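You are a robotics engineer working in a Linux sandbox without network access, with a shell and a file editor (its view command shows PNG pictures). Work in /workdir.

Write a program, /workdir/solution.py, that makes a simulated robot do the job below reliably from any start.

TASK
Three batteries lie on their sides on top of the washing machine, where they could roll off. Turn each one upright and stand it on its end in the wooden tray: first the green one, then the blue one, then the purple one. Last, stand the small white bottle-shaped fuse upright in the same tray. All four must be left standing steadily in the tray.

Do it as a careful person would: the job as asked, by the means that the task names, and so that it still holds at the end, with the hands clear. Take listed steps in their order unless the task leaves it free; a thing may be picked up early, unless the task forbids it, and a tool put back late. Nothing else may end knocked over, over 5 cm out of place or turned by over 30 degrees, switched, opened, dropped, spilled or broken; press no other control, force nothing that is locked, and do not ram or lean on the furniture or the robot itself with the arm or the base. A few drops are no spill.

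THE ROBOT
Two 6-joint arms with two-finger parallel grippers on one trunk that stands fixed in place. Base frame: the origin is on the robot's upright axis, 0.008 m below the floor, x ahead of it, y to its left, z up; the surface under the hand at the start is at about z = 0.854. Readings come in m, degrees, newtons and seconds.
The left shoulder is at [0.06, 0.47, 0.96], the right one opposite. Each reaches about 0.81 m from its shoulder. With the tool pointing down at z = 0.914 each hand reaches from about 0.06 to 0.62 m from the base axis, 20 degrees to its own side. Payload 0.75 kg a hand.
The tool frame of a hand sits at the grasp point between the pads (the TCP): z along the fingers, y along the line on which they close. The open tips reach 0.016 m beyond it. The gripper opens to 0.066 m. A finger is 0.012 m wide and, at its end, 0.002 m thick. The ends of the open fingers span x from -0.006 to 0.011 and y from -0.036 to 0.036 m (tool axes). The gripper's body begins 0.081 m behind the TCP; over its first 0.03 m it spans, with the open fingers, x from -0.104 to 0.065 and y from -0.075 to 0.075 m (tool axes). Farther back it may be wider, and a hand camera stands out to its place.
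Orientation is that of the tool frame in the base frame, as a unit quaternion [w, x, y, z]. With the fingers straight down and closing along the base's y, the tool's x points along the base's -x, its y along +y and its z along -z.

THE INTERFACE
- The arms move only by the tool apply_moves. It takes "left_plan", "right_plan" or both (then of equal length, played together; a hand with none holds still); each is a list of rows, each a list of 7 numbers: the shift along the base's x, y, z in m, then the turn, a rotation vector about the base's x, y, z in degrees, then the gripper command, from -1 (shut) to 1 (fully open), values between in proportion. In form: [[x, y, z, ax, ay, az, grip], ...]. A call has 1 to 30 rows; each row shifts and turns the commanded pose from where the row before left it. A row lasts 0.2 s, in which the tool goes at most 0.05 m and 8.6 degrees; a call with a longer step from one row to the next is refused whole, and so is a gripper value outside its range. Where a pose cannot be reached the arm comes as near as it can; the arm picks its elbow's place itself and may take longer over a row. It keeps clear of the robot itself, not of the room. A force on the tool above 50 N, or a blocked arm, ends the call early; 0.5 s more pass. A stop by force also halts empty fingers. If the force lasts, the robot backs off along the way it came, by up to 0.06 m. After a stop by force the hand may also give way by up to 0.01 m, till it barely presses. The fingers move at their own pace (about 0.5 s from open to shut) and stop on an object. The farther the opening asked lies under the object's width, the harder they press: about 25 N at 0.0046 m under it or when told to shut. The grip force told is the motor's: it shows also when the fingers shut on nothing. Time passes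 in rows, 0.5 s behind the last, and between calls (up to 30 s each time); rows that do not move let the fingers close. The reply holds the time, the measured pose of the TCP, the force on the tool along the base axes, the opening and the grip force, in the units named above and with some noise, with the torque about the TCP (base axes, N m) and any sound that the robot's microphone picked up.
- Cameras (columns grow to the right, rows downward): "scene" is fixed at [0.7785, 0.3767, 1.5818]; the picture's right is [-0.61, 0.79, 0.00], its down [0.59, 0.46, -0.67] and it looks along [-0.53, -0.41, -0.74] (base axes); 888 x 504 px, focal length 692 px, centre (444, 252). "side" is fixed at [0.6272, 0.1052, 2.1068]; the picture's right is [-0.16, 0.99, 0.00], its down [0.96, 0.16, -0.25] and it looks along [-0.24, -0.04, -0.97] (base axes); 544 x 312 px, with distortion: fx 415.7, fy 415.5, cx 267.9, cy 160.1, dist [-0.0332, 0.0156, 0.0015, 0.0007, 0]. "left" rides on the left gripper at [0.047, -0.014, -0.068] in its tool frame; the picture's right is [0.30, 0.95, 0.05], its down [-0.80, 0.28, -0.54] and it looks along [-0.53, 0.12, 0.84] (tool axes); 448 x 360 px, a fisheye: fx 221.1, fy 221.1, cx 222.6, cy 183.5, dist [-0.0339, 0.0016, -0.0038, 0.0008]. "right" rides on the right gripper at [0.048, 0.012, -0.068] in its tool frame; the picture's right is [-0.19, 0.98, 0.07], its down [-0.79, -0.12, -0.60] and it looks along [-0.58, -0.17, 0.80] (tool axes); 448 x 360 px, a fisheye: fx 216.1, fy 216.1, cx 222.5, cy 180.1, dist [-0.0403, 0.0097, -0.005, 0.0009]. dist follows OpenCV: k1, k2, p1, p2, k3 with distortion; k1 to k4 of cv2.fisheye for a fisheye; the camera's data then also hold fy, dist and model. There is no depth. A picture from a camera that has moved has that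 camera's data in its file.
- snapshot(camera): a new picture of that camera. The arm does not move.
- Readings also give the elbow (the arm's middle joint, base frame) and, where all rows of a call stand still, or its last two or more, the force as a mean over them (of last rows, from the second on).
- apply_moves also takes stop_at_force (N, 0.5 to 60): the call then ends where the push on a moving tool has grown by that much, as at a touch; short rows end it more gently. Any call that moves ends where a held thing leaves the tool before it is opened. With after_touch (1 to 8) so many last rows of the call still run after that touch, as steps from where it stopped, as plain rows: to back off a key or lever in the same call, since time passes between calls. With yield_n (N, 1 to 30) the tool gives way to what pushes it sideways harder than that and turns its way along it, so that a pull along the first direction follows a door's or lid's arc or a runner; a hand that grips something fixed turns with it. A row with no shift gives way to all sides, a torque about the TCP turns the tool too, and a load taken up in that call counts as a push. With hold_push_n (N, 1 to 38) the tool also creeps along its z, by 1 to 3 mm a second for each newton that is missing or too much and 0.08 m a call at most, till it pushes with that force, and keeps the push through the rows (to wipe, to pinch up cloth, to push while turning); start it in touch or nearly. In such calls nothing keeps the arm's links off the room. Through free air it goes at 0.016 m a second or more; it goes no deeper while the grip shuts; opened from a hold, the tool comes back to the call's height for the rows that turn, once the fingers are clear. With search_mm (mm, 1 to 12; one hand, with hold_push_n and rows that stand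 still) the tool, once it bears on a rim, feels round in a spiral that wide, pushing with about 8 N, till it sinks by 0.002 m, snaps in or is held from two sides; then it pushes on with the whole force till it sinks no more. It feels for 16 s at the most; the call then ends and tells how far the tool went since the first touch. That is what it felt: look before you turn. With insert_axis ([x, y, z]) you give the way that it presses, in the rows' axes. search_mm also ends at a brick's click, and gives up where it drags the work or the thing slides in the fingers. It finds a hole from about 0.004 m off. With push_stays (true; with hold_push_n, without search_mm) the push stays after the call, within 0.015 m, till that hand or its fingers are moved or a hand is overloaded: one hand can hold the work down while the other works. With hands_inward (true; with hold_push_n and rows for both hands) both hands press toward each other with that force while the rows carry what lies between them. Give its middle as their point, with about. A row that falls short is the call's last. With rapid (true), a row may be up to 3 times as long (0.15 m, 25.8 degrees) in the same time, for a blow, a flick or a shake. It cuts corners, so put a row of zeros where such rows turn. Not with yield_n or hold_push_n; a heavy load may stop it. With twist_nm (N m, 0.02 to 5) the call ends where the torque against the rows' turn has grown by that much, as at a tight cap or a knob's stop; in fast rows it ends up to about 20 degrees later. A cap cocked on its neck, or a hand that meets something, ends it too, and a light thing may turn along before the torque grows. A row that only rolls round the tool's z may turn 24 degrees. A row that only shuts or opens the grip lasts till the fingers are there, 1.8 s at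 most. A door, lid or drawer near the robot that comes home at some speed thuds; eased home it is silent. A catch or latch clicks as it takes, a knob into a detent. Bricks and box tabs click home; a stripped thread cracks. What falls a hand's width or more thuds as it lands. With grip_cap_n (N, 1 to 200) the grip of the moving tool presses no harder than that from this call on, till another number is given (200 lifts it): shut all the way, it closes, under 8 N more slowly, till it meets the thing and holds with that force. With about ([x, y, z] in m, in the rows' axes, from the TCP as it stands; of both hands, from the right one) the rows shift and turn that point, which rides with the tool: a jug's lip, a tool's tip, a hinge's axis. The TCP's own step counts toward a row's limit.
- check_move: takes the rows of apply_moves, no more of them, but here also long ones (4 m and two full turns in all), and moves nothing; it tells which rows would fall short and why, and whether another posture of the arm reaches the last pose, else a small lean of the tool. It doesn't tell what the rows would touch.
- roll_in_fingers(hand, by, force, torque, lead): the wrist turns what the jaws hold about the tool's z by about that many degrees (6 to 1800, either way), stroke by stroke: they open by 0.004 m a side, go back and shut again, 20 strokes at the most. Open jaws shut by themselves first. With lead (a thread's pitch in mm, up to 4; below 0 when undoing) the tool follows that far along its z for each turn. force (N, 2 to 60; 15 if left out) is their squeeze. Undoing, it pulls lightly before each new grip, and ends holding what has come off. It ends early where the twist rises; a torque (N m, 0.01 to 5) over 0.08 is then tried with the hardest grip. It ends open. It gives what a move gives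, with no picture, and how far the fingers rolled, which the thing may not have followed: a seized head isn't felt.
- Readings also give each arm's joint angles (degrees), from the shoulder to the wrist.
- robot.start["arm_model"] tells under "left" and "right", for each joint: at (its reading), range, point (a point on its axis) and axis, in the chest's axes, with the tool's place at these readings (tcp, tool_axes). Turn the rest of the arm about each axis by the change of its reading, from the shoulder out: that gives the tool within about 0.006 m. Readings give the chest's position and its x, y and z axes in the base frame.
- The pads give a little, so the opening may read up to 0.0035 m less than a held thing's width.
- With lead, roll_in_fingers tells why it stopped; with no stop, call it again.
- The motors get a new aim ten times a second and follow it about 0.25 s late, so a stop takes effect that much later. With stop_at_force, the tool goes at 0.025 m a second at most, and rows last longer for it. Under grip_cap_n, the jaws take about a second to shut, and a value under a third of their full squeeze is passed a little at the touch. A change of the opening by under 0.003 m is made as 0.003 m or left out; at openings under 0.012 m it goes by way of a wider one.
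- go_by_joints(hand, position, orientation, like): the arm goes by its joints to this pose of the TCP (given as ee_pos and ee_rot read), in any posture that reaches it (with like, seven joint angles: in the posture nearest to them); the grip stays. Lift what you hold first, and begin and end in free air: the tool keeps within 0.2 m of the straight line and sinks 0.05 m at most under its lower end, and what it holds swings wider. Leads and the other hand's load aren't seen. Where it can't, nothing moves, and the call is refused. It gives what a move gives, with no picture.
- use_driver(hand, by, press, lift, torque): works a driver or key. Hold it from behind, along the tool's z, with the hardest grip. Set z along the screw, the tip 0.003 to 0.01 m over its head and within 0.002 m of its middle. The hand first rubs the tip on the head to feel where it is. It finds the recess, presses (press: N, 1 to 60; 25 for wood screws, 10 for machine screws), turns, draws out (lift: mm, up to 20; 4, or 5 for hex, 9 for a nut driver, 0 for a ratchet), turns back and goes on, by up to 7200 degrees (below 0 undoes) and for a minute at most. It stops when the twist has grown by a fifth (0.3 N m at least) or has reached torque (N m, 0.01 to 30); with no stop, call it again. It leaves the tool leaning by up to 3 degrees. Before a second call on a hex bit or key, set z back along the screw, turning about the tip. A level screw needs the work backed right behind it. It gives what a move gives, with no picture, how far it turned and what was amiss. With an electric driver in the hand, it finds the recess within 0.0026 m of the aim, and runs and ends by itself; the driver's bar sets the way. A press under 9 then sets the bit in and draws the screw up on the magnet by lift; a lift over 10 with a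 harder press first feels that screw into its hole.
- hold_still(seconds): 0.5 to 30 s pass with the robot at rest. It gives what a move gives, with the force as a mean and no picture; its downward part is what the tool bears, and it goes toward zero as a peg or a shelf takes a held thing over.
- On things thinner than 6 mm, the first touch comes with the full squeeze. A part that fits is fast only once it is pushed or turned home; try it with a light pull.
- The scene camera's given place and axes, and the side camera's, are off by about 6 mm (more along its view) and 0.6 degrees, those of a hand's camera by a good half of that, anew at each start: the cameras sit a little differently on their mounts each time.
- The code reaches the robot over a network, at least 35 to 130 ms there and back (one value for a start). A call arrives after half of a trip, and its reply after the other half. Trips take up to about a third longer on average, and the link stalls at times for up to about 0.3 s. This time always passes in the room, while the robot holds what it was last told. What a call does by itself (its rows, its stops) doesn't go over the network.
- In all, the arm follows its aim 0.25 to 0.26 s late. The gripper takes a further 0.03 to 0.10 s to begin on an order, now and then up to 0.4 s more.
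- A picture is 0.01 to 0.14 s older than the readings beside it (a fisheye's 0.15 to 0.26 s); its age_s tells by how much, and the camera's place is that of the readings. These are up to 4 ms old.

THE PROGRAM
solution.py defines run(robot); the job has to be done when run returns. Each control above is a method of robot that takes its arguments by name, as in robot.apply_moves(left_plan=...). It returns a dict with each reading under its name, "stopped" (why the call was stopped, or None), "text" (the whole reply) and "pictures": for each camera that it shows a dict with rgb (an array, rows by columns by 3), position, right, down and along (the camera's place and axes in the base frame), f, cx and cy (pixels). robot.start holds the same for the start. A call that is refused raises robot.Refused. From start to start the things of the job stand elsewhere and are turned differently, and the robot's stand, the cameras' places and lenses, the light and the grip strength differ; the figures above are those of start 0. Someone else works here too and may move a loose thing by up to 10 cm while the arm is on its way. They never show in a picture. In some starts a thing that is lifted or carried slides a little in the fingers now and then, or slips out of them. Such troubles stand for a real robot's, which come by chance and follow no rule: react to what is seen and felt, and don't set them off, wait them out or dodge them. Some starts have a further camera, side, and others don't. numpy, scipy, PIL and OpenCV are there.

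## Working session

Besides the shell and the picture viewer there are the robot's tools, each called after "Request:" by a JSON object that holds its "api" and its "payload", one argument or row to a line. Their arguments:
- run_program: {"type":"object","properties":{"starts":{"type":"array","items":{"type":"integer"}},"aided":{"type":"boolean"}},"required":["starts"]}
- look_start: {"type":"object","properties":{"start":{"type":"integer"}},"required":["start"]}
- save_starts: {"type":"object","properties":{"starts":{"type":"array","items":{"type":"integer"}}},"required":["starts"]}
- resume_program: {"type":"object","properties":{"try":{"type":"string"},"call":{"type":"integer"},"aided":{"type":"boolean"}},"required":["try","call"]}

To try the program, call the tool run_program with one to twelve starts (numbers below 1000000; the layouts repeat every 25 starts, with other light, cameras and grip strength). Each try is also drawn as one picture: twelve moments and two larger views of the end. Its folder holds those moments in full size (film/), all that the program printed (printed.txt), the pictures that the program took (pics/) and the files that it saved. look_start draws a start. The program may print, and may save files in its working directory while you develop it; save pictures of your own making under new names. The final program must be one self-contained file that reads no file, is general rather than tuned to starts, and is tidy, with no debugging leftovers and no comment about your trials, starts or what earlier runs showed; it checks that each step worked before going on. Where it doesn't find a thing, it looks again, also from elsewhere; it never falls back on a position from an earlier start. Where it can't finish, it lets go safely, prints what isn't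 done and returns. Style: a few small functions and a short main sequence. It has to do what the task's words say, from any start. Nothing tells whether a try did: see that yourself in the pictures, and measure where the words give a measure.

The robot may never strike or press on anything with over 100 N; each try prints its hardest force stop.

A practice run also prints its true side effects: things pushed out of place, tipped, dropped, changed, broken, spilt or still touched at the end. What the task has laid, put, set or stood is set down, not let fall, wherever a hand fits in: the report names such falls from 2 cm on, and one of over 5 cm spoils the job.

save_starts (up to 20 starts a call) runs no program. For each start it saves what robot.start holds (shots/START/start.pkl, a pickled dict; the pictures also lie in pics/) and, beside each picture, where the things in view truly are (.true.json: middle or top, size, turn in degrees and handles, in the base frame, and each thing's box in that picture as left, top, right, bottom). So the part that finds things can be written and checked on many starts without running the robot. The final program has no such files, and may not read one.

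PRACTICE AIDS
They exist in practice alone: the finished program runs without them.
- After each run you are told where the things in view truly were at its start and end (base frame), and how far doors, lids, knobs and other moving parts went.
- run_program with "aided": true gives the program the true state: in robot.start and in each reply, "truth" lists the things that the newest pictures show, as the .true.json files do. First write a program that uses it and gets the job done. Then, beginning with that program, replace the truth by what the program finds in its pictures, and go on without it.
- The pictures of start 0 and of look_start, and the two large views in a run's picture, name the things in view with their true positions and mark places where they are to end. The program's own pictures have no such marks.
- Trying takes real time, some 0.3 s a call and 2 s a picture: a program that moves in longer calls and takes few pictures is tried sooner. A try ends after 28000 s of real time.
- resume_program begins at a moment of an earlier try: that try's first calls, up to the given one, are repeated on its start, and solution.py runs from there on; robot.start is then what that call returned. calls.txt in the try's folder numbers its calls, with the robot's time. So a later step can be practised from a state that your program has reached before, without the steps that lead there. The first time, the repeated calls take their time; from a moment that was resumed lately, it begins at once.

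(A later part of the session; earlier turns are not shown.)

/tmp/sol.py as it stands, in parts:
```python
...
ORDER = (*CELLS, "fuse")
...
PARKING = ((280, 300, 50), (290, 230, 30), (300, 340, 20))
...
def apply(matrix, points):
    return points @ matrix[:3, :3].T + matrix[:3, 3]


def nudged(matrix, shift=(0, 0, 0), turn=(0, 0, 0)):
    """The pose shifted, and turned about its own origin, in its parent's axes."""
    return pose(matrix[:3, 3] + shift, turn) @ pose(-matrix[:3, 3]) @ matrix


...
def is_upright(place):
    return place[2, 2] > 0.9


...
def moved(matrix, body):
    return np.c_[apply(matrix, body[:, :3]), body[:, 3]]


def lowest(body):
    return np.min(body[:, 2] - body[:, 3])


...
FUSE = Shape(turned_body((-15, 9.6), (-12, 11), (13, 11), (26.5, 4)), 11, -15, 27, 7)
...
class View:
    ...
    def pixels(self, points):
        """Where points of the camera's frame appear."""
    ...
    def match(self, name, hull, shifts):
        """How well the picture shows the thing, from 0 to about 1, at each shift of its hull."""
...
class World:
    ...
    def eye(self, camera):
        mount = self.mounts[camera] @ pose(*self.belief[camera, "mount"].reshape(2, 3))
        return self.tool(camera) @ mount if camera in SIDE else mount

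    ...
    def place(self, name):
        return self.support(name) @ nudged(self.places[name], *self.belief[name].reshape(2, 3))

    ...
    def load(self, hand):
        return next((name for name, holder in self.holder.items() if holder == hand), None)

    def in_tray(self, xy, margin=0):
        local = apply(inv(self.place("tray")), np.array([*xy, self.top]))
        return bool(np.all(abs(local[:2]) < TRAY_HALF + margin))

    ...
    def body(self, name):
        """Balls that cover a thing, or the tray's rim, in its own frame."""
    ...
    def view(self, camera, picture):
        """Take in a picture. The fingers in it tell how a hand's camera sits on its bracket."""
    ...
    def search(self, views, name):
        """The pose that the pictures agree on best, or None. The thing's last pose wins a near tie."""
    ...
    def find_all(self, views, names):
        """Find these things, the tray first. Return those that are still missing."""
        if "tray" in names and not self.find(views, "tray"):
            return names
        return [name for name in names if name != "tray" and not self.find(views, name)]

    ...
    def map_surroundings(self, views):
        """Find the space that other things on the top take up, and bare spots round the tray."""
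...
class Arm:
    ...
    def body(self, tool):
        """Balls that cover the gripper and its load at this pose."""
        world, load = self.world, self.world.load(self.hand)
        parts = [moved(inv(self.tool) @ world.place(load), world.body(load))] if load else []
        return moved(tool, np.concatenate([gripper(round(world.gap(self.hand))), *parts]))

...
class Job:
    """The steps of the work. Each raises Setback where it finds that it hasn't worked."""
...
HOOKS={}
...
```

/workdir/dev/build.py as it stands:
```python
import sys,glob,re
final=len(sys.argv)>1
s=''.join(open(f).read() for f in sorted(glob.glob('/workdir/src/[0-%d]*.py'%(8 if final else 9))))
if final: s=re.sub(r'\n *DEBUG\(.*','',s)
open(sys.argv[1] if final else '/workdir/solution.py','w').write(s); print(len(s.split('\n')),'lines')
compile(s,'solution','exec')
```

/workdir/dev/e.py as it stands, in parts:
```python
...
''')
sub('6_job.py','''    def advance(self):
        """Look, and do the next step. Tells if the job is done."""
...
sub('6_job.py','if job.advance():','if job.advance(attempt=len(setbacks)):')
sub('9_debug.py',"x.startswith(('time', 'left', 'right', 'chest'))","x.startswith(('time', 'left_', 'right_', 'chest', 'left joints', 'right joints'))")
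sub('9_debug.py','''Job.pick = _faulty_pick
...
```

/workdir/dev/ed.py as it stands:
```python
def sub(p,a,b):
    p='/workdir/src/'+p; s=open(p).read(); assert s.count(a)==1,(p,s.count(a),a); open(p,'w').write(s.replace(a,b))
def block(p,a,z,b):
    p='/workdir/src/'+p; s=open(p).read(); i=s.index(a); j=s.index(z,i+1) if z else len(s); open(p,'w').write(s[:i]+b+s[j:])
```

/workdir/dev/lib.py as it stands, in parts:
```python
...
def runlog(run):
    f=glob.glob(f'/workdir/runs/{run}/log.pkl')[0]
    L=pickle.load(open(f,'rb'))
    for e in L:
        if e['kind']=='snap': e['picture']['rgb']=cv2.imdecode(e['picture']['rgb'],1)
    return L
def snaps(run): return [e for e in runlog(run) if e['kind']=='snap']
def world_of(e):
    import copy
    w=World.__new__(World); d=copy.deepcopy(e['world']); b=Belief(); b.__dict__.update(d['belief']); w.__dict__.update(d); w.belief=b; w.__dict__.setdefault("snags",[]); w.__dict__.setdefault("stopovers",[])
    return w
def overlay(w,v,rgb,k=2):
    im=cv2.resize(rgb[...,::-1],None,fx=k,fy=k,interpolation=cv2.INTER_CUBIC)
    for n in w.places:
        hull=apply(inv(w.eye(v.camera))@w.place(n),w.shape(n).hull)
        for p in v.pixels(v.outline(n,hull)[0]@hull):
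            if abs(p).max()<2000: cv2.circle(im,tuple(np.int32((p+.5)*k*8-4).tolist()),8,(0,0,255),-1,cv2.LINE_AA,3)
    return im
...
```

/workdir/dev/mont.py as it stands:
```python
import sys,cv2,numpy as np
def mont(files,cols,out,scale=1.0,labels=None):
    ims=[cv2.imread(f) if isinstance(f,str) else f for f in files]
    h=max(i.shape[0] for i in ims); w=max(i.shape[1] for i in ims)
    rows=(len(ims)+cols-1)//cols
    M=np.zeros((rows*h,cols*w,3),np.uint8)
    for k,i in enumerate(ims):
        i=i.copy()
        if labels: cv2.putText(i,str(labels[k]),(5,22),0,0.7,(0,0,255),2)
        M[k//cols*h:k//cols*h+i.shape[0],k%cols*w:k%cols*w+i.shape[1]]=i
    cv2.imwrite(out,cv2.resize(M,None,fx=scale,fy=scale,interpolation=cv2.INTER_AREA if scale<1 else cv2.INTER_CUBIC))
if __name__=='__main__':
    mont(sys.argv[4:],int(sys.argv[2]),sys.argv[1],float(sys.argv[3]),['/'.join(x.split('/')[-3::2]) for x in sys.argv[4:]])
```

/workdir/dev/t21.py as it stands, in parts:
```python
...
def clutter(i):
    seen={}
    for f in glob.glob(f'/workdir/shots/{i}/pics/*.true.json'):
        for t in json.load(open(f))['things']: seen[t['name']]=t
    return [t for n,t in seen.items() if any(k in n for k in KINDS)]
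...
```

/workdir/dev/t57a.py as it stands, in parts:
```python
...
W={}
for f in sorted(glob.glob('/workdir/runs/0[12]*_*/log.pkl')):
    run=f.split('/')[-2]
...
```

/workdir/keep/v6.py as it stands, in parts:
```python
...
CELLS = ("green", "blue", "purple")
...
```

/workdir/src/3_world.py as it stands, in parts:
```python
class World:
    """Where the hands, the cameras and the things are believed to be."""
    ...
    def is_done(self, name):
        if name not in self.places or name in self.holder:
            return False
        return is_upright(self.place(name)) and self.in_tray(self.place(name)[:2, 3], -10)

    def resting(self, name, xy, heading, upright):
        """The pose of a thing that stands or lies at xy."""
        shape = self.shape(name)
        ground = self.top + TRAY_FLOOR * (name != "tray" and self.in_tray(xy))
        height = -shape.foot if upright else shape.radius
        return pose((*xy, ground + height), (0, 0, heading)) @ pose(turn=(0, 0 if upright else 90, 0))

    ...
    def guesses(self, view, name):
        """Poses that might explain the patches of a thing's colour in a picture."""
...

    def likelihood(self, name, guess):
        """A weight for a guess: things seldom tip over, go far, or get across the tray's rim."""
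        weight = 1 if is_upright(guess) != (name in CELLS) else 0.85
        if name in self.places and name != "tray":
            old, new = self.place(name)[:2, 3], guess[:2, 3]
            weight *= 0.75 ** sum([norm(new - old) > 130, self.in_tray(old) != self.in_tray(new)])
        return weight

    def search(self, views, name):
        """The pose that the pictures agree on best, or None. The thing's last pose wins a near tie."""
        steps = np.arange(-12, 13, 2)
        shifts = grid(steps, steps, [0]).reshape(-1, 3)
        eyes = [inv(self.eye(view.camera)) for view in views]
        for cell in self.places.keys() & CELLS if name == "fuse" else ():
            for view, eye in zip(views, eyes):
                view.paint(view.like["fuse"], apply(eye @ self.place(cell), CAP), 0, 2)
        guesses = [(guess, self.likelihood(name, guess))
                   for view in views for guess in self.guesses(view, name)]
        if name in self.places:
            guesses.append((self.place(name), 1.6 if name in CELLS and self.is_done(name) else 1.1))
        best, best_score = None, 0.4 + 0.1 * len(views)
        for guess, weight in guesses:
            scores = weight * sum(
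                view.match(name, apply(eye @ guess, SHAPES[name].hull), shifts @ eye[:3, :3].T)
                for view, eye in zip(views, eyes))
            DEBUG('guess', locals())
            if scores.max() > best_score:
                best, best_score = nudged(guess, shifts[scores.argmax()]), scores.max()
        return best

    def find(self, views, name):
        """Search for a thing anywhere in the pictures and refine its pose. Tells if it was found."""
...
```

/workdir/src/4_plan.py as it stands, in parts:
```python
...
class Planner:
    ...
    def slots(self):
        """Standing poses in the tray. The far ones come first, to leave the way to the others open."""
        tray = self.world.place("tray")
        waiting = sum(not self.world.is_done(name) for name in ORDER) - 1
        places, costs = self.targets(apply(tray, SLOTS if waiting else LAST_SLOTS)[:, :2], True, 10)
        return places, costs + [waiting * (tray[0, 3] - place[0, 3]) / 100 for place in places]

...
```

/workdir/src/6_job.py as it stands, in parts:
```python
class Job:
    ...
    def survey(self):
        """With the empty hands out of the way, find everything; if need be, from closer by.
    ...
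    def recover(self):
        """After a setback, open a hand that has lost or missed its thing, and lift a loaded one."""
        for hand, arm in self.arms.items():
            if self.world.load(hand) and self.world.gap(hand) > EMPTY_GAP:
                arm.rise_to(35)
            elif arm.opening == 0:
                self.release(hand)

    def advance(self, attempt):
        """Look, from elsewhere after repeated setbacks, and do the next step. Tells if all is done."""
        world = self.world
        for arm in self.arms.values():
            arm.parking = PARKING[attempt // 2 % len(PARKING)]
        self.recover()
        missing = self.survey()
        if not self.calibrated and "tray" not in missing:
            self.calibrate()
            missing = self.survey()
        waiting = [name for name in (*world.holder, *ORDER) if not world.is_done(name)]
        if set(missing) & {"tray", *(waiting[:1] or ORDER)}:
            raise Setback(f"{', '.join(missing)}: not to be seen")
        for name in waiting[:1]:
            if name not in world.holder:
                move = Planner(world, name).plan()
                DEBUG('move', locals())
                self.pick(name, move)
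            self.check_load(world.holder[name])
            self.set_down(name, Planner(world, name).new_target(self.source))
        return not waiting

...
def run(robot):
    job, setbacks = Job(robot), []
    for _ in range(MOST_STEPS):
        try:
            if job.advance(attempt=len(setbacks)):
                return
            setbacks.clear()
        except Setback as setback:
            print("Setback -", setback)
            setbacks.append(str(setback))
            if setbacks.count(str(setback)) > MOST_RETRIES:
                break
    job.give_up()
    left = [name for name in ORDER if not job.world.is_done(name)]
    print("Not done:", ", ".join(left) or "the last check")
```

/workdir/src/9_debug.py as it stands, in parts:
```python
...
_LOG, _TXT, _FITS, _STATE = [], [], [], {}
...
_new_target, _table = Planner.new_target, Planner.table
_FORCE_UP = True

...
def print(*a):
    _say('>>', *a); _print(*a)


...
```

View /workdir/pics/a.png

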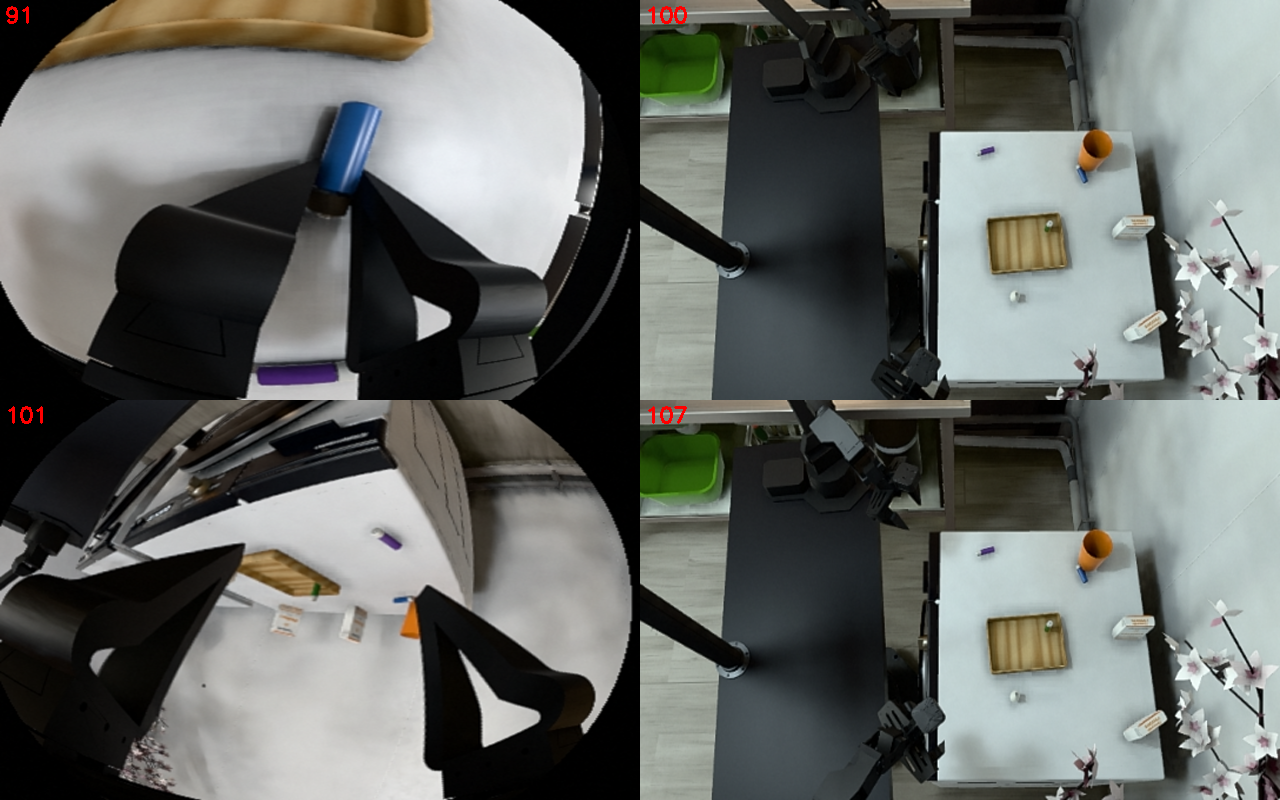

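```bash
cd /workdir/dev && cat > t59.py <<'EOF'
from lib import *
import re,subprocess
runs=subprocess.run("grep -l 'left the tool\\|TEST DROP' /workdir/runs/*/trace.txt",shell=True,capture_output=True,text=True).stdout.split()
for f in runs:
    run=f.split('/')[-2]; L=runlog(run); prev=None; snap=None
    for i,e in enumerate(L):
        if e['kind']=='snap': snap=e
        if e['kind']=='move':
            st=e['reply']['stopped'] or ''
            if ('left the tool' in st or 'TEST DROP' in st) and snap['world']['holder']:
                (key,rows),=e['args'].items(); hand=key[:-5]; rows=np.array(rows); n=int(re.search(r'\d+',st)[0])
                try:
                    w=world_of(snap); name=w.load(hand); w.reading=e['reply']; p=w.place(name)
                    later=[s for s in L[i:] if s['kind']=='snap' and 'pick' in s['where']][0]; w2=world_of(later); q=w2.place(name)
                    print(run,'TEST' if 'TEST' in st else 'real',name,'speed %.0f mm/s'%(norm(rows[max(0,n-3):n,:2].mean(0))*5000),'h %.0f tilt %.0f'%(lowest(moved(p,w.body(name)))-w.top,np.degrees(np.arccos(p[2,2]))),'went %.0f'%norm((q-p)[:2,3]),'tray'*w2.in_tray(q[:2,3]),'at wall'*(w2.in_tray(q[:2,3],20) and not w2.in_tray(q[:2,3],-20)))
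                except Exception as ex: print(run,type(ex))
EOF
python3 t59.py; sed -i 's/^if len(sys.argv).*//' replay.py; python3 replay.py 026_start315 315 121; grep -v "travel\|settle\|offsets" ../runs/026_start315/trace.txt | grep "MOVE\|SURVEY\|>>" | cut -c1-250 | tail -12
```

```text
012_start124 real green speed 54 mm/s h 28 tilt 89 went 12  
013_start25 TEST blue speed 51 mm/s h 51 tilt 39 went 62  
013_start25 TEST fuse speed 81 mm/s h 35 tilt 5 went 40  
013_start26 TEST purple speed 38 mm/s h 52 tilt 25 went 28  at wall
013_start26 TEST fuse speed 113 mm/s h 57 tilt 1 went 85  
013_start27 TEST purple speed 37 mm/s h 42 tilt 34 went 116 tray 
013_start27 TEST fuse speed 85 mm/s h 83 tilt 0 went 77  
013_start29 TEST blue speed 80 mm/s h 37 tilt 58 went 14  
013_start29 <class 'IndexError'>
013_start30 TEST blue speed 65 mm/s h 50 tilt 2 went 31 tray 
013_start30 TEST fuse speed 104 mm/s h 58 tilt 6 went 75  
013_start31 TEST purple speed 43 mm/s h 44 tilt 64 went 31  
013_start31 TEST fuse speed 59 mm/s h 49 tilt 7 went 35  at wall
013_start34 TEST purple speed 38 mm/s h 46 tilt 26 went 239  
013_start34 TEST fuse speed 108 mm/s h 41 tilt 8 went 76  
013_start37 TEST green speed 82 mm/s h 51 tilt 32 went 11  
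013_start37 TEST fuse speed 96 mm/s h 44 tilt 7 went 77  
015_start116 real green speed 1 mm/s h 25 tilt 90 went 1  
016_start44 real green speed 67 mm/s h 34 tilt 89 went 23  
017_start35 real blue speed 0 mm/s h 21 tilt 90 went 7  
017_start35 real purple speed 73 mm/s h 36 tilt 69 went 128  
017_start35 real purple speed 34 mm/s h 31 tilt 91 went 15  
Setback - slip
diverged ('/workdir/runs/026_start315/pics/161_scene.png', 'right')
SURVEY top 852.6 tray [559.8 84.2] 176U s0.0 green [376.1 183.2] -36 s0.4 blue [395.2 45.6] 98 s0.9 purple [364.7 258.1] -33 s0.7 fuse [432.2 -106.6] -54U s0.0 missing [] clutter 0 spots 0
SURVEY top 854.8 tray [559.0 82.7] 176U s0.0 green [377.9 181.3] -37 s2.5 blue [395.4 45.0] 99 s3.1 purple [368.2 255.2] -33 s1.9 fuse [374.0 -181.5] 178U s0.0 missing [] clutter 168 spots 58
MOVE green left cost 10 tilt -30 -> [621.0 108.0]T open 27
SURVEY top 854.0 tray [559.0 82.3] 176U s0.0 green [622.5 107.2] 2U s4.7 blue [395.6 44.8] 98 s3.9 purple [368.4 254.9] -33 s2.7 fuse [374.3 -181.4] 171U s0.0 missing [] clutter 202 spots 53
MOVE blue left cost 9 tilt -30 -> [617.0 48.0]T open 27
SURVEY top 853.8 tray [559.0 82.1] 176U s0.0 green [622.3 107.0] 4U s4.7 blue [616.8 47.3] 10U s5.7 purple [368.4 254.9] -33 s3.5 fuse [374.0 -181.8] 163U s0.0 missing [] clutter 197 spots 53
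MOVE purple left cost 11 tilt -30 -> [561.0 112.0]T open 27
>> Setback - slip
SURVEY top 853.7 tray [558.9 82.0] 176U s0.0 green [622.3 107.2] -8U s4.7 blue [616.6 47.3] -5U s5.7 purple [368.4 254.8] -33 s4.7 fuse [373.9 -181.8] 156U s0.0 missing [] clutter 211 spots 54
MOVE purple left cost 11 tilt -30 -> [561.0 112.0]T open 27
SURVEY top 853.7 tray [558.8 81.9] 176U s0.0 green [621.8 107.0] -9U s4.7 blue [616.9 46.9] -9U s5.7 purple [562.7 113.4] -15U s5.5 fuse [373.7 -181.9] 154U s0.0 missing [] clutter 216 spots 54
MOVE fuse right cost 8 tilt 45 -> [518.0 70.0]T open 35
```

```bash
cd /workdir/dev && cat > t60.py <<'EOF'
from lib import *
S=snaps('026_start315'); G=[]
def hook(l):
    if l['name']=='fuse':
        k=l['scores'].argmax(); g=nudged(l['guess'],l['shifts'][k])
        per=[v.match('fuse',apply(e@g,FUSE.hull),np.zeros((1,3)))[0] for v,e in zip(l['views'],l['eyes'])]
        G.append((l['scores'].max(),l['weight'],g[:2,3].round(),is_upright(g),' '.join('%.2f'%p for p in per)))
sol.HOOKS['guess']=hook
for i,e in enumerate(S):
    if e['where']=='survey' and e['camera']=='right' and S[i-3]['camera']=='scene':
        w=world_of(e); views=[w.view(x['camera'],x['picture']) for x in S[i-3:i+1]]; G.clear(); w.find_all(views,['tray',*ORDER])
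        print(i,e['world']['reading']['time'])
        seen=[]
        for g in sorted(G,key=lambda g:-g[0]):
            if not any(norm(g[2]-s[0])<15 and g[3]==s[1] for s in seen) and len(seen)<3: print('   %.2f w%.2f'%g[:2],*g[2:]); seen.append(g[2:4])
w.map_surroundings(views); print('nearest clutter',np.sort(norm(w.clutter[:,:2]-w.place('fuse')[:2,3],axis=1))[:3])
ims=[]
for x,v in zip(S[i-3:i+1] if S[i]['where']=='survey' else [],views):
    im=overlay(w,v,x['picture']['rgb'],1)
    for p in v.pixels(apply(inv(w.eye(v.camera)),w.clutter[:,:3])): cv2.circle(im,tuple(np.int32(p).tolist()),1,(255,0,0),-1)
    ims.append(cv2.resize(im,(700,440)))
mont(ims,2,'/workdir/pics/a.png',1,[0,1,2,3])
EOF
python3 t60.py
```

```text
3 7
   1.52 w1.00 [434.0 -107.0] True 0.29 0.61 0.00 0.65
   1.52 w0.85 [610.0 307.0] False 0.43 0.35 0.55 0.43
   1.45 w0.85 [625.0 300.0] False 0.07 0.35 0.78 0.53
17 43
   1.93 w1.00 [376.0 -181.0] True 0.10 0.81 0.00 1.01
   1.06 w0.64 [611.0 305.0] False 0.43 0.35 0.49 0.39
   1.01 w0.85 [376.0 -177.0] False 0.12 0.27 0.00 0.80
30 81
   2.17 w1.10 [376.0 -180.0] True 0.12 0.82 0.00 1.02
   1.05 w0.64 [629.0 297.0] False 0.09 0.49 0.86 0.25
   1.02 w0.85 [380.0 -172.0] False 0.13 0.27 0.00 0.81
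43 117
   2.19 w1.10 [374.0 -182.0] True 0.07 0.78 0.05 1.09
   1.04 w0.64 [611.0 305.0] False 0.44 0.32 0.48 0.36
   0.99 w0.64 [650.0 285.0] False 0.00 0.57 0.56 0.44
50 127
   2.15 w1.10 [376.0 -180.0] True 0.11 0.83 0.00 1.02
   1.03 w0.85 [380.0 -172.0] False 0.11 0.30 0.00 0.80
   0.99 w0.64 [611.0 305.0] False 0.42 0.31 0.43 0.34
63 160
   2.16 w1.10 [374.0 -182.0] True 0.06 0.81 0.00 1.09
   1.14 w0.85 [381.0 -175.0] False 0.11 0.29 0.00 0.94
   1.03 w0.64 [610.0 305.0] False 0.42 0.34 0.45 0.35
nearest clutter [322.8 324.5 334.7]
```

View /workdir/pics/a.png

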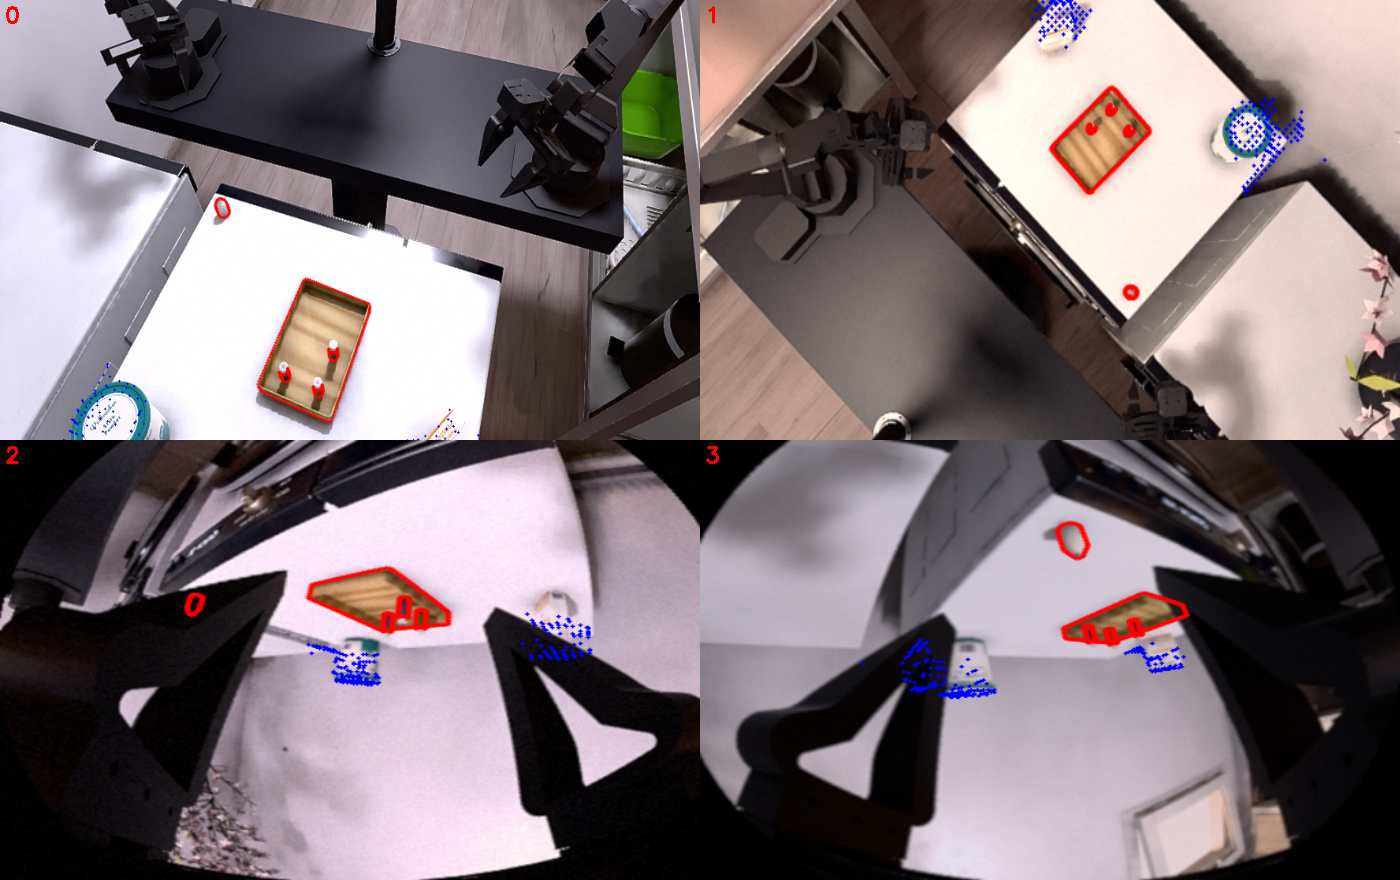

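```bash
cd /workdir/dev && python3 - <<'EOF'
from ed import *
block('3_world.py','    def likelihood','    def search','''    def likelihood(self, name, guess):
        """A weight for a guess. Things seldom tip over, go far, or get across the tray's rim.

        A patch at the foot of something tall may well be print on its side.
        """
        weight = 1 if is_upright(guess) != (name in CELLS) else 0.85
        if name in self.places and name != "tray":
            old, new = self.place(name)[:2, 3], guess[:2, 3]
            tall = self.clutter[self.clutter[:, 2] > self.top + 90, :2]
            weight *= 0.75 ** sum([norm(new - old) > 130, self.in_tray(old) != self.in_tray(new),
                                   np.any(norm(tall - new, axis=1) < 30)])
        return weight

''')
sub('3_world.py','''            guesses.append((self.place(name), 1.6 if name in CELLS and self.is_done(name) else 1.1))
''','''            trust = 1.9 if name in CELLS and self.is_done(name) else 1.1
            guesses.append((self.place(name), trust * self.likelihood(name, self.place(name))))
''')
EOF
cat > t61.py <<'EOF'
from lib import *
S=snaps('026_start315'); G=[]
def hook(l):
    if l['name']=='fuse':
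        k=l['scores'].argmax(); g=nudged(l['guess'],l['shifts'][k]); G.append((l['scores'].max(),l['weight'],g[:2,3].round(),is_upright(g)))
sol.HOOKS['guess']=hook
for i in (3,17,30,63):
    w=world_of(S[i]); mk=lambda:[w.view(x['camera'],x['picture']) for x in S[i-3:i+1]]
    views=mk(); w.find_all(views,['tray',*CELLS]); w.clutter=np.zeros((0,4))
    lk=w.likelihood; w.places.pop('fuse',None); w.likelihood=lambda n,g:1.*(g[1,3]>200)*lk(n,g); print('false found',w.find(views,'fuse')); del w.likelihood
    w.map_surroundings(views); G.clear(); w.find(mk(),'fuse'); seen=[]
    for g in sorted(G,key=lambda g:-g[0]):
        if not any(norm(g[2]-s[0])<15 and g[3]==s[1] for s in seen) and len(seen)<3: print('   %.2f w%.2f'%g[:2],*g[2:]); seen.append(g[2:4])
EOF
python3 t61.py
cat > t62.py <<'EOF'
from lib import *
import copy,importlib.util
spec=importlib.util.spec_from_file_location('old','/workdir/keep/v6.py'); old=importlib.util.module_from_spec(spec); spec.loader.exec_module(old)
G=[]
def hook(l):
    k=l['scores'].argmax(); w=l['self']; name=l['name']; last=name in w.places and l['guess'] is l['guesses'][-1][0]
    ow=(1.6 if name in CELLS and w.is_done(name) else 1.1) if last else old.World.likelihood(w,name,l['guess'])
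    G.append((l['scores'].max(),l['scores'].max()/l['weight']*ow,nudged(l['guess'],l['shifts'][k])))
sol.HOOKS['guess']=hook; n=0
for f in sorted(glob.glob('/workdir/runs/0[12]*_*/log.pkl'))[int(sys.argv[1])::2]:
    run=f.split('/')[-2]
    if int(run[:3])<12: continue
    S=snaps(run)
    for i,e in enumerate(S):
        if not(e['where']=='survey' and e['camera']=='scene'): continue
        k=next((k for k in range(i,min(i+4,len(S))) if S[k]['camera']=='right'),None)
        if k is None: continue
        w=world_of(S[k]); views=[w.view(x['camera'],x['picture']) for x in S[i:k+1]]; n+=1
        for name in ('tray',*ORDER):
            if name in w.holder: continue
            G.clear(); w.find(views,name)
            if not G: continue
            a=max(G,key=lambda g:g[0]); b=max(G,key=lambda g:g[1]); thr=.4+.1*len(views)
            if norm((a[2]-b[2])[:3,3])>10 and max(a[0],b[1])>thr or (a[0]>thr)!=(b[1]>thr):
                print(run,i,name,'new %.2f'%a[0],a[2][:2,3].round(),is_upright(a[2]),'old %.2f'%b[1],b[2][:2,3].round(),is_upright(b[2]),flush=True)
            far=[g for g in G if norm((g[2]-a[2])[:2,3])>60]
            if name=='fuse' and far and a[0]>thr and max(g[0] for g in far)>.8*a[0]:
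                c=max(far,key=lambda g:g[0]); print('  close',run,i,'%.2f'%a[0],a[2][:2,3].round(),is_upright(a[2]),'vs %.2f'%c[0],c[2][:2,3].round(),is_upright(c[2]),flush=True)
print('surveys',n)
EOF
(OMP_NUM_THREADS=1 python3 t62.py 0 > /tmp/q0.txt 2>&1 & sleep 4;  OMP_NUM_THREADS=1 python3 t62.py 1 >/tmp/q1.txt 2>&1; wait); cat /tmp/q0.txt /tmp/q1.txt
```

```text
false found True
   1.83 w0.94 [609.0 304.0] False
   1.40 w0.75 [431.0 -107.0] True
   1.19 w1.00 [621.0 298.0] True
false found True
   1.44 w0.75 [375.0 -181.0] True
   1.26 w0.70 [613.0 303.0] False
   1.25 w1.00 [621.0 300.0] True
false found True
   1.47 w0.75 [375.0 -181.0] True
   1.32 w0.85 [610.0 304.0] False
   1.26 w1.00 [619.0 299.0] True
false found True
   1.48 w0.75 [374.0 -182.0] True
   1.21 w1.00 [617.0 301.0] True
   1.19 w0.70 [613.0 303.0] False
  close 015_start111 14 1.12 [366.0 -19.0] True vs 0.92 [401.0 -139.0] True
  close 015_start119 52 1.18 [433.0 -115.0] True vs 0.98 [461.0 -209.0] True
  close 026_start315 0 1.52 [434.0 -107.0] True vs 1.52 [610.0 307.0] False
surveys 279
surveys 276
```

```bash
cd /workdir/dev && python3 - <<'EOF'
from ed import *
sub('3_world.py','norm(tall - new, axis=1) < 30','norm(tall - new, axis=1) < 45')
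sub('3_world.py','''    def resting(self''','''    def waiting(self):
        """The things that don't stand in the tray yet. One that is held comes first."""
        return [name for name in dict.fromkeys((*self.holder, *ORDER)) if not self.is_done(name)]

    def resting(self''')
sub('4_plan.py','''        waiting = sum(not self.world.is_done(name) for name in ORDER) - 1
''','''        waiting = len(self.world.waiting()) - 1
''')
block('6_job.py','    def advance','        missing = self.survey()','''    def change_outlook(self, attempt):
        """After repeated setbacks, look from elsewhere, and seek the next thing from scratch."""
        for arm in self.arms.values():
            arm.parking = PARKING[attempt // 2 % len(PARKING)]
        for name in self.world.waiting()[:1]:
            if attempt % 3 == 2 and name not in self.world.holder:
                self.world.places.pop(name, None)

    def advance(self, attempt):
        """Look, and do the next step. Tells if all is done."""
        world = self.world
        self.recover()
        self.change_outlook(attempt)
''')
sub('6_job.py','''        waiting = [name for name in (*world.holder, *ORDER) if not world.is_done(name)]
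''','''        waiting = world.waiting()
''')
sub('6_job.py','''    left = [name for name in ORDER if not job.world.is_done(name)]
    print("Not done:", ", ".join(left) or "the last check")''','''    print("Not done:", ", ".join(job.world.waiting()) or "the last check")''')
EOF
python3 t61.py; sed -n '/def change_outlook/,$p' ../src/6_job.py
(OMP_NUM_THREADS=1 python3 t62.py 0 > /tmp/q0.txt 2>&1 & sleep 4;  OMP_NUM_THREADS=1 python3 t62.py 1 >/tmp/q1.txt 2>&1; wait); cat /tmp/q0.txt /tmp/q1.txt
```

```text
false found True
   1.40 w0.75 [431.0 -107.0] True
   1.38 w0.70 [609.0 304.0] False
   1.11 w0.85 [507.0 378.0] False
false found True
   1.44 w0.75 [375.0 -181.0] True
   1.26 w0.70 [613.0 303.0] False
   1.08 w0.85 [527.0 375.0] False
false found True
   1.47 w0.75 [375.0 -181.0] True
   1.17 w0.70 [625.0 297.0] False
   1.01 w0.85 [527.0 377.0] False
false found True
   1.48 w0.75 [374.0 -182.0] True
   1.19 w0.70 [613.0 303.0] False
   1.00 w0.85 [534.0 378.0] False
    def change_outlook(self, attempt):
        """After repeated setbacks, look from elsewhere, and seek the next thing from scratch."""
        for arm in self.arms.values():
            arm.parking = PARKING[attempt // 2 % len(PARKING)]
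        for name in self.world.waiting()[:1]:
            if attempt % 3 == 2 and name not in self.world.holder:
                self.world.places.pop(name, None)

    def advance(self, attempt):
        """Look, and do the next step. Tells if all is done."""
        world = self.world
        self.recover()
        self.change_outlook(attempt)
        missing = self.survey()
        if not self.calibrated and "tray" not in missing:
            self.calibrate()
            missing = self.survey()
        waiting = world.waiting()
        if set(missing) & {"tray", *(waiting[:1] or ORDER)}:
            raise Setback(f"{', '.join(missing)}: not to be seen")
        for name in waiting[:1]:
            if name not in world.holder:
                move = Planner(world, name).plan()
                DEBUG('move', locals())
                self.pick(name, move)
            self.check_load(world.holder[name])
            self.set_down(name, Planner(world, name).new_target(self.source))
        return not waiting

    def give_up(self):
        """Put what is held back, or else straight down, and take the hands away."""
        for hand, arm in self.arms.items():
            with suppress(Setback):
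                if self.world.load(hand):
                    self.set_down(self.world.load(hand), self.source)
            with suppress(Setback):
                if self.world.load(hand):
                    height = lowest(arm.body(arm.tool)) - self.world.top - TRAY_FLOOR
                    arm.touch_down(raised(arm.tool, -height))
            with suppress(Setback):
                self.release(hand)
                arm.park()


def run(robot):
    job, setbacks = Job(robot), []
    for _ in range(MOST_STEPS):
        try:
            if job.advance(attempt=len(setbacks)):
                return
            setbacks.clear()
        except Setback as setback:
            print("Setback -", setback)
            setbacks.append(str(setback))
            if setbacks.count(str(setback)) > MOST_RETRIES:
                break
    job.give_up()
    print("Not done:", ", ".join(job.world.waiting()) or "the last check")
  close 015_start111 14 1.12 [366.0 -19.0] True vs 0.92 [401.0 -139.0] True
  close 015_start119 52 1.18 [433.0 -115.0] True vs 0.98 [461.0 -209.0] True
  close 026_start315 0 1.52 [434.0 -107.0] True vs 1.52 [610.0 307.0] False
surveys 279
surveys 276
```

```bash
cd /workdir/dev && python3 - <<'EOF'
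from ed import *
sub('9_debug.py','_FORCE_UP = True','''_FORCE_UP = False
_outlook = Job.change_outlook
Job.change_outlook = lambda self, attempt: _outlook(self, 2 if _STATE.get('aided') else attempt)''')
EOF
cd /workdir && python3 dev/build.py keep/v7.py && python3 dev/build.py
```

```text
1168 lines
1322 lines
```

Request:
{"api": "run_program", "payload": {
  "starts": [315,310],
  "aided": true
}}

```text
start 315: the program ran to its end; ended at 235 s after 158 calls; force stops 0; side effects: none; picture: runs/028_start315/film.png
truly, at the start (base frame, m): rechargeable cell middle [0.385, 0.177, 0.86], turned 53.0 degrees; peg tray top [0.561, 0.083, 0.856], turned -94.0 degrees; rechargeable cell middle [0.397, 0.05, 0.86], turned -172.0 degrees; rechargeable cell middle [0.375, 0.253, 0.86], turned 57.0 degrees; bottle fuse middle [0.432, -0.107, 0.874], turned -158.0 degrees; washing machine power button middle [0.307, -0.136, 0.807], slid to -0.0 (shut 0.0, open 0.003); washing machine start button middle [0.306, -0.176, 0.807], slid to -0.0 (shut 0.0, open 0.003); washing machine program dial middle [0.304, 0.096, 0.804], turned to -24.0 degrees (shut -120.0, open 120.0); peg tray middle [0.561, 0.083, 0.865], turned -94.0 degrees; soap drawer middle [0.41, 0.276, 0.785], slid to 0.0 (shut 0.0, open 0.19); dryer water tank middle [0.443, -0.427, 0.796], turned -91.0 degrees; lid middle [0.771, -0.134, 0.968], turned 162.0 degrees
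truly, at the end (base frame, m): rechargeable cell middle [0.623, 0.109, 0.881], turned 100.0 degrees; peg tray top [0.561, 0.083, 0.856], turned -94.0 degrees; rechargeable cell middle [0.619, 0.052, 0.881], turned 70.0 degrees; rechargeable cell middle [0.563, 0.113, 0.881], turned 11.0 degrees; bottle fuse middle [0.521, 0.087, 0.878], turned -101.0 degrees; washing machine start button middle [0.306, -0.176, 0.807], slid to -0.0 (shut 0.0, open 0.003); washing machine power button middle [0.307, -0.136, 0.807], slid to -0.0 (shut 0.0, open 0.003); washing machine program dial middle [0.304, 0.096, 0.804], turned to -24.0 degrees (shut -120.0, open 120.0); soap drawer middle [0.41, 0.276, 0.785], slid to 0.0 (shut 0.0, open 0.19); dryer water tank middle [0.443, -0.427, 0.796], turned -91.0 degrees; peg tray middle [0.561, 0.083, 0.865], turned -94.0 degrees; box of plasters middle [0.647, 0.304, 0.905], turned -30.0 degrees
truly, parts that move: washing machine power button slides from 0 (shut) to 3 (open) mm: -0 at the start, -0 to -0 on the way, -0 at the end; washing machine start button slides from 0 (shut) to 3 (open) mm: -0 at the start, -0 to -0 on the way, -0 at the end; washing machine program dial turns from -120 (shut) to 120 (open) degrees: -24 at the start, -24 to -24 on the way, -24 at the end; soap drawer slides from 0 (shut) to 190 (open) mm: 0 at the start, 0 to 0 on the way, 0 at the end; washing machine door turns from 0 (shut) to 125 (open) degrees: 0 at the start, 0 to 0 on the way, 0 at the end

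start 310: the program ran to its end; ended at 295 s after 188 calls; force stops 0; side effects: none; picture: runs/028_start310/film.png
truly, at the start (base frame, m): rechargeable cell middle [0.409, 0.053, 0.856], turned -108.0 degrees; peg tray top [0.545, -0.029, 0.852], turned -98.0 degrees; rechargeable cell middle [0.422, -0.111, 0.856], turned 109.0 degrees; rechargeable cell middle [0.394, 0.194, 0.856], turned 59.0 degrees; bottle fuse middle [0.405, -0.072, 0.869], turned -141.0 degrees; washing machine program dial middle [0.297, 0.018, 0.799], turned to -24.0 degrees (shut -120.0, open 120.0); dryer water tank middle [0.376, -0.518, 0.791], turned -97.0 degrees; soap drawer middle [0.422, 0.185, 0.781], slid to 0.0 (shut 0.0, open 0.19); peg tray middle [0.545, -0.029, 0.861], turned -98.0 degrees; washing machine start button middle [0.269, -0.253, 0.802], slid to -0.0 (shut 0.0, open 0.003); washing machine power button middle [0.274, -0.213, 0.802], slid to -0.0 (shut 0.0, open 0.003); tumble dryer program dial middle [0.19, -0.705, 0.796], turned to -100.0 degrees (shut -100.0, open 100.0); artificial blossom tree middle [0.465, -0.618, 1.475], turned -96.0 degrees
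truly, at the end (base frame, m): rechargeable cell middle [0.607, -0.006, 0.877], turned 41.0 degrees; peg tray top [0.545, -0.029, 0.852], turned -98.0 degrees; rechargeable cell middle [0.601, -0.068, 0.877], turned 150.0 degrees; rechargeable cell middle [0.55, 0.002, 0.877], turned 10.0 degrees; bottle fuse middle [0.523, -0.044, 0.873], turned -67.0 degrees; washing machine power button middle [0.274, -0.213, 0.802], slid to -0.0 (shut 0.0, open 0.003); washing machine start button middle [0.269, -0.253, 0.802], slid to -0.0 (shut 0.0, open 0.003); soap drawer middle [0.422, 0.185, 0.781], slid to 0.0 (shut 0.0, open 0.19); washing machine program dial middle [0.297, 0.018, 0.799], turned to -24.0 degrees (shut -120.0, open 120.0); peg tray middle [0.545, -0.029, 0.861], turned -98.0 degrees; dryer water tank middle [0.376, -0.518, 0.791], turned -97.0 degrees
truly, parts that move: washing machine program dial turns from -120 (shut) to 120 (open) degrees: -24 at the start, -24 to -24 on the way, -24 at the end; soap drawer slides from 0 (shut) to 190 (open) mm: 0 at the start, 0 to 0 on the way, 0 at the end; washing machine start button slides from 0 (shut) to 3 (open) mm: -0 at the start, -0 to -0 on the way, -0 at the end; washing machine power button slides from 0 (shut) to 3 (open) mm: -0 at the start, -0 to -0 on the way, -0 at the end; tumble dryer program dial turns from -100 (shut) to 100 (open) degrees: -100 at the start, -100 to -100 on the way, -100 at the end; washing machine door turns from 0 (shut) to 125 (open) degrees: 0 at the start, 0 to 0 on the way, 0 at the end
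```

```bash
cd /workdir && python3 dev/build.py /workdir/solution.py && cmp solution.py keep/v7.py && rm -rf keep/src8 && cp -r src keep/src8; echo "debug: $(grep -c 'DEBUG\|truth\|pickle\|open(' solution.py)  long: $(awk 'length>105' solution.py | wc -l)"; grep -n "#" solution.py; python3 - <<'EOF'
import ast,re,collections
s=open('/workdir/solution.py').read(); t=ast.parse(s)
words=collections.Counter(re.findall(r'\w+',s))
names=[n.name for n in ast.walk(t) if isinstance(n,(ast.FunctionDef,ast.ClassDef))]+[n.id for n in ast.walk(t) if isinstance(n,ast.Name) and n.id.isupper()]+[a.asname or a.name for n in ast.walk(t) if isinstance(n,(ast.Import,ast.ImportFrom)) for a in n.names]
print('unused:',sorted({n for n in names if words[n]<2}))
EOF
```

```text
1168 lines
debug: 0  long: 0
56:# Geometry
148:# Shapes. A thing's z runs from its foot to its head; a battery's hull is its coloured sleeve.
222:# Pictures
313:            # Seen from its head, a sleeve ends at the near half of its rim: the cap hides the rest.
730:# Planning. A hold is the pose of the tool in the frame of the thing.
unused: ['__getitem__']
```

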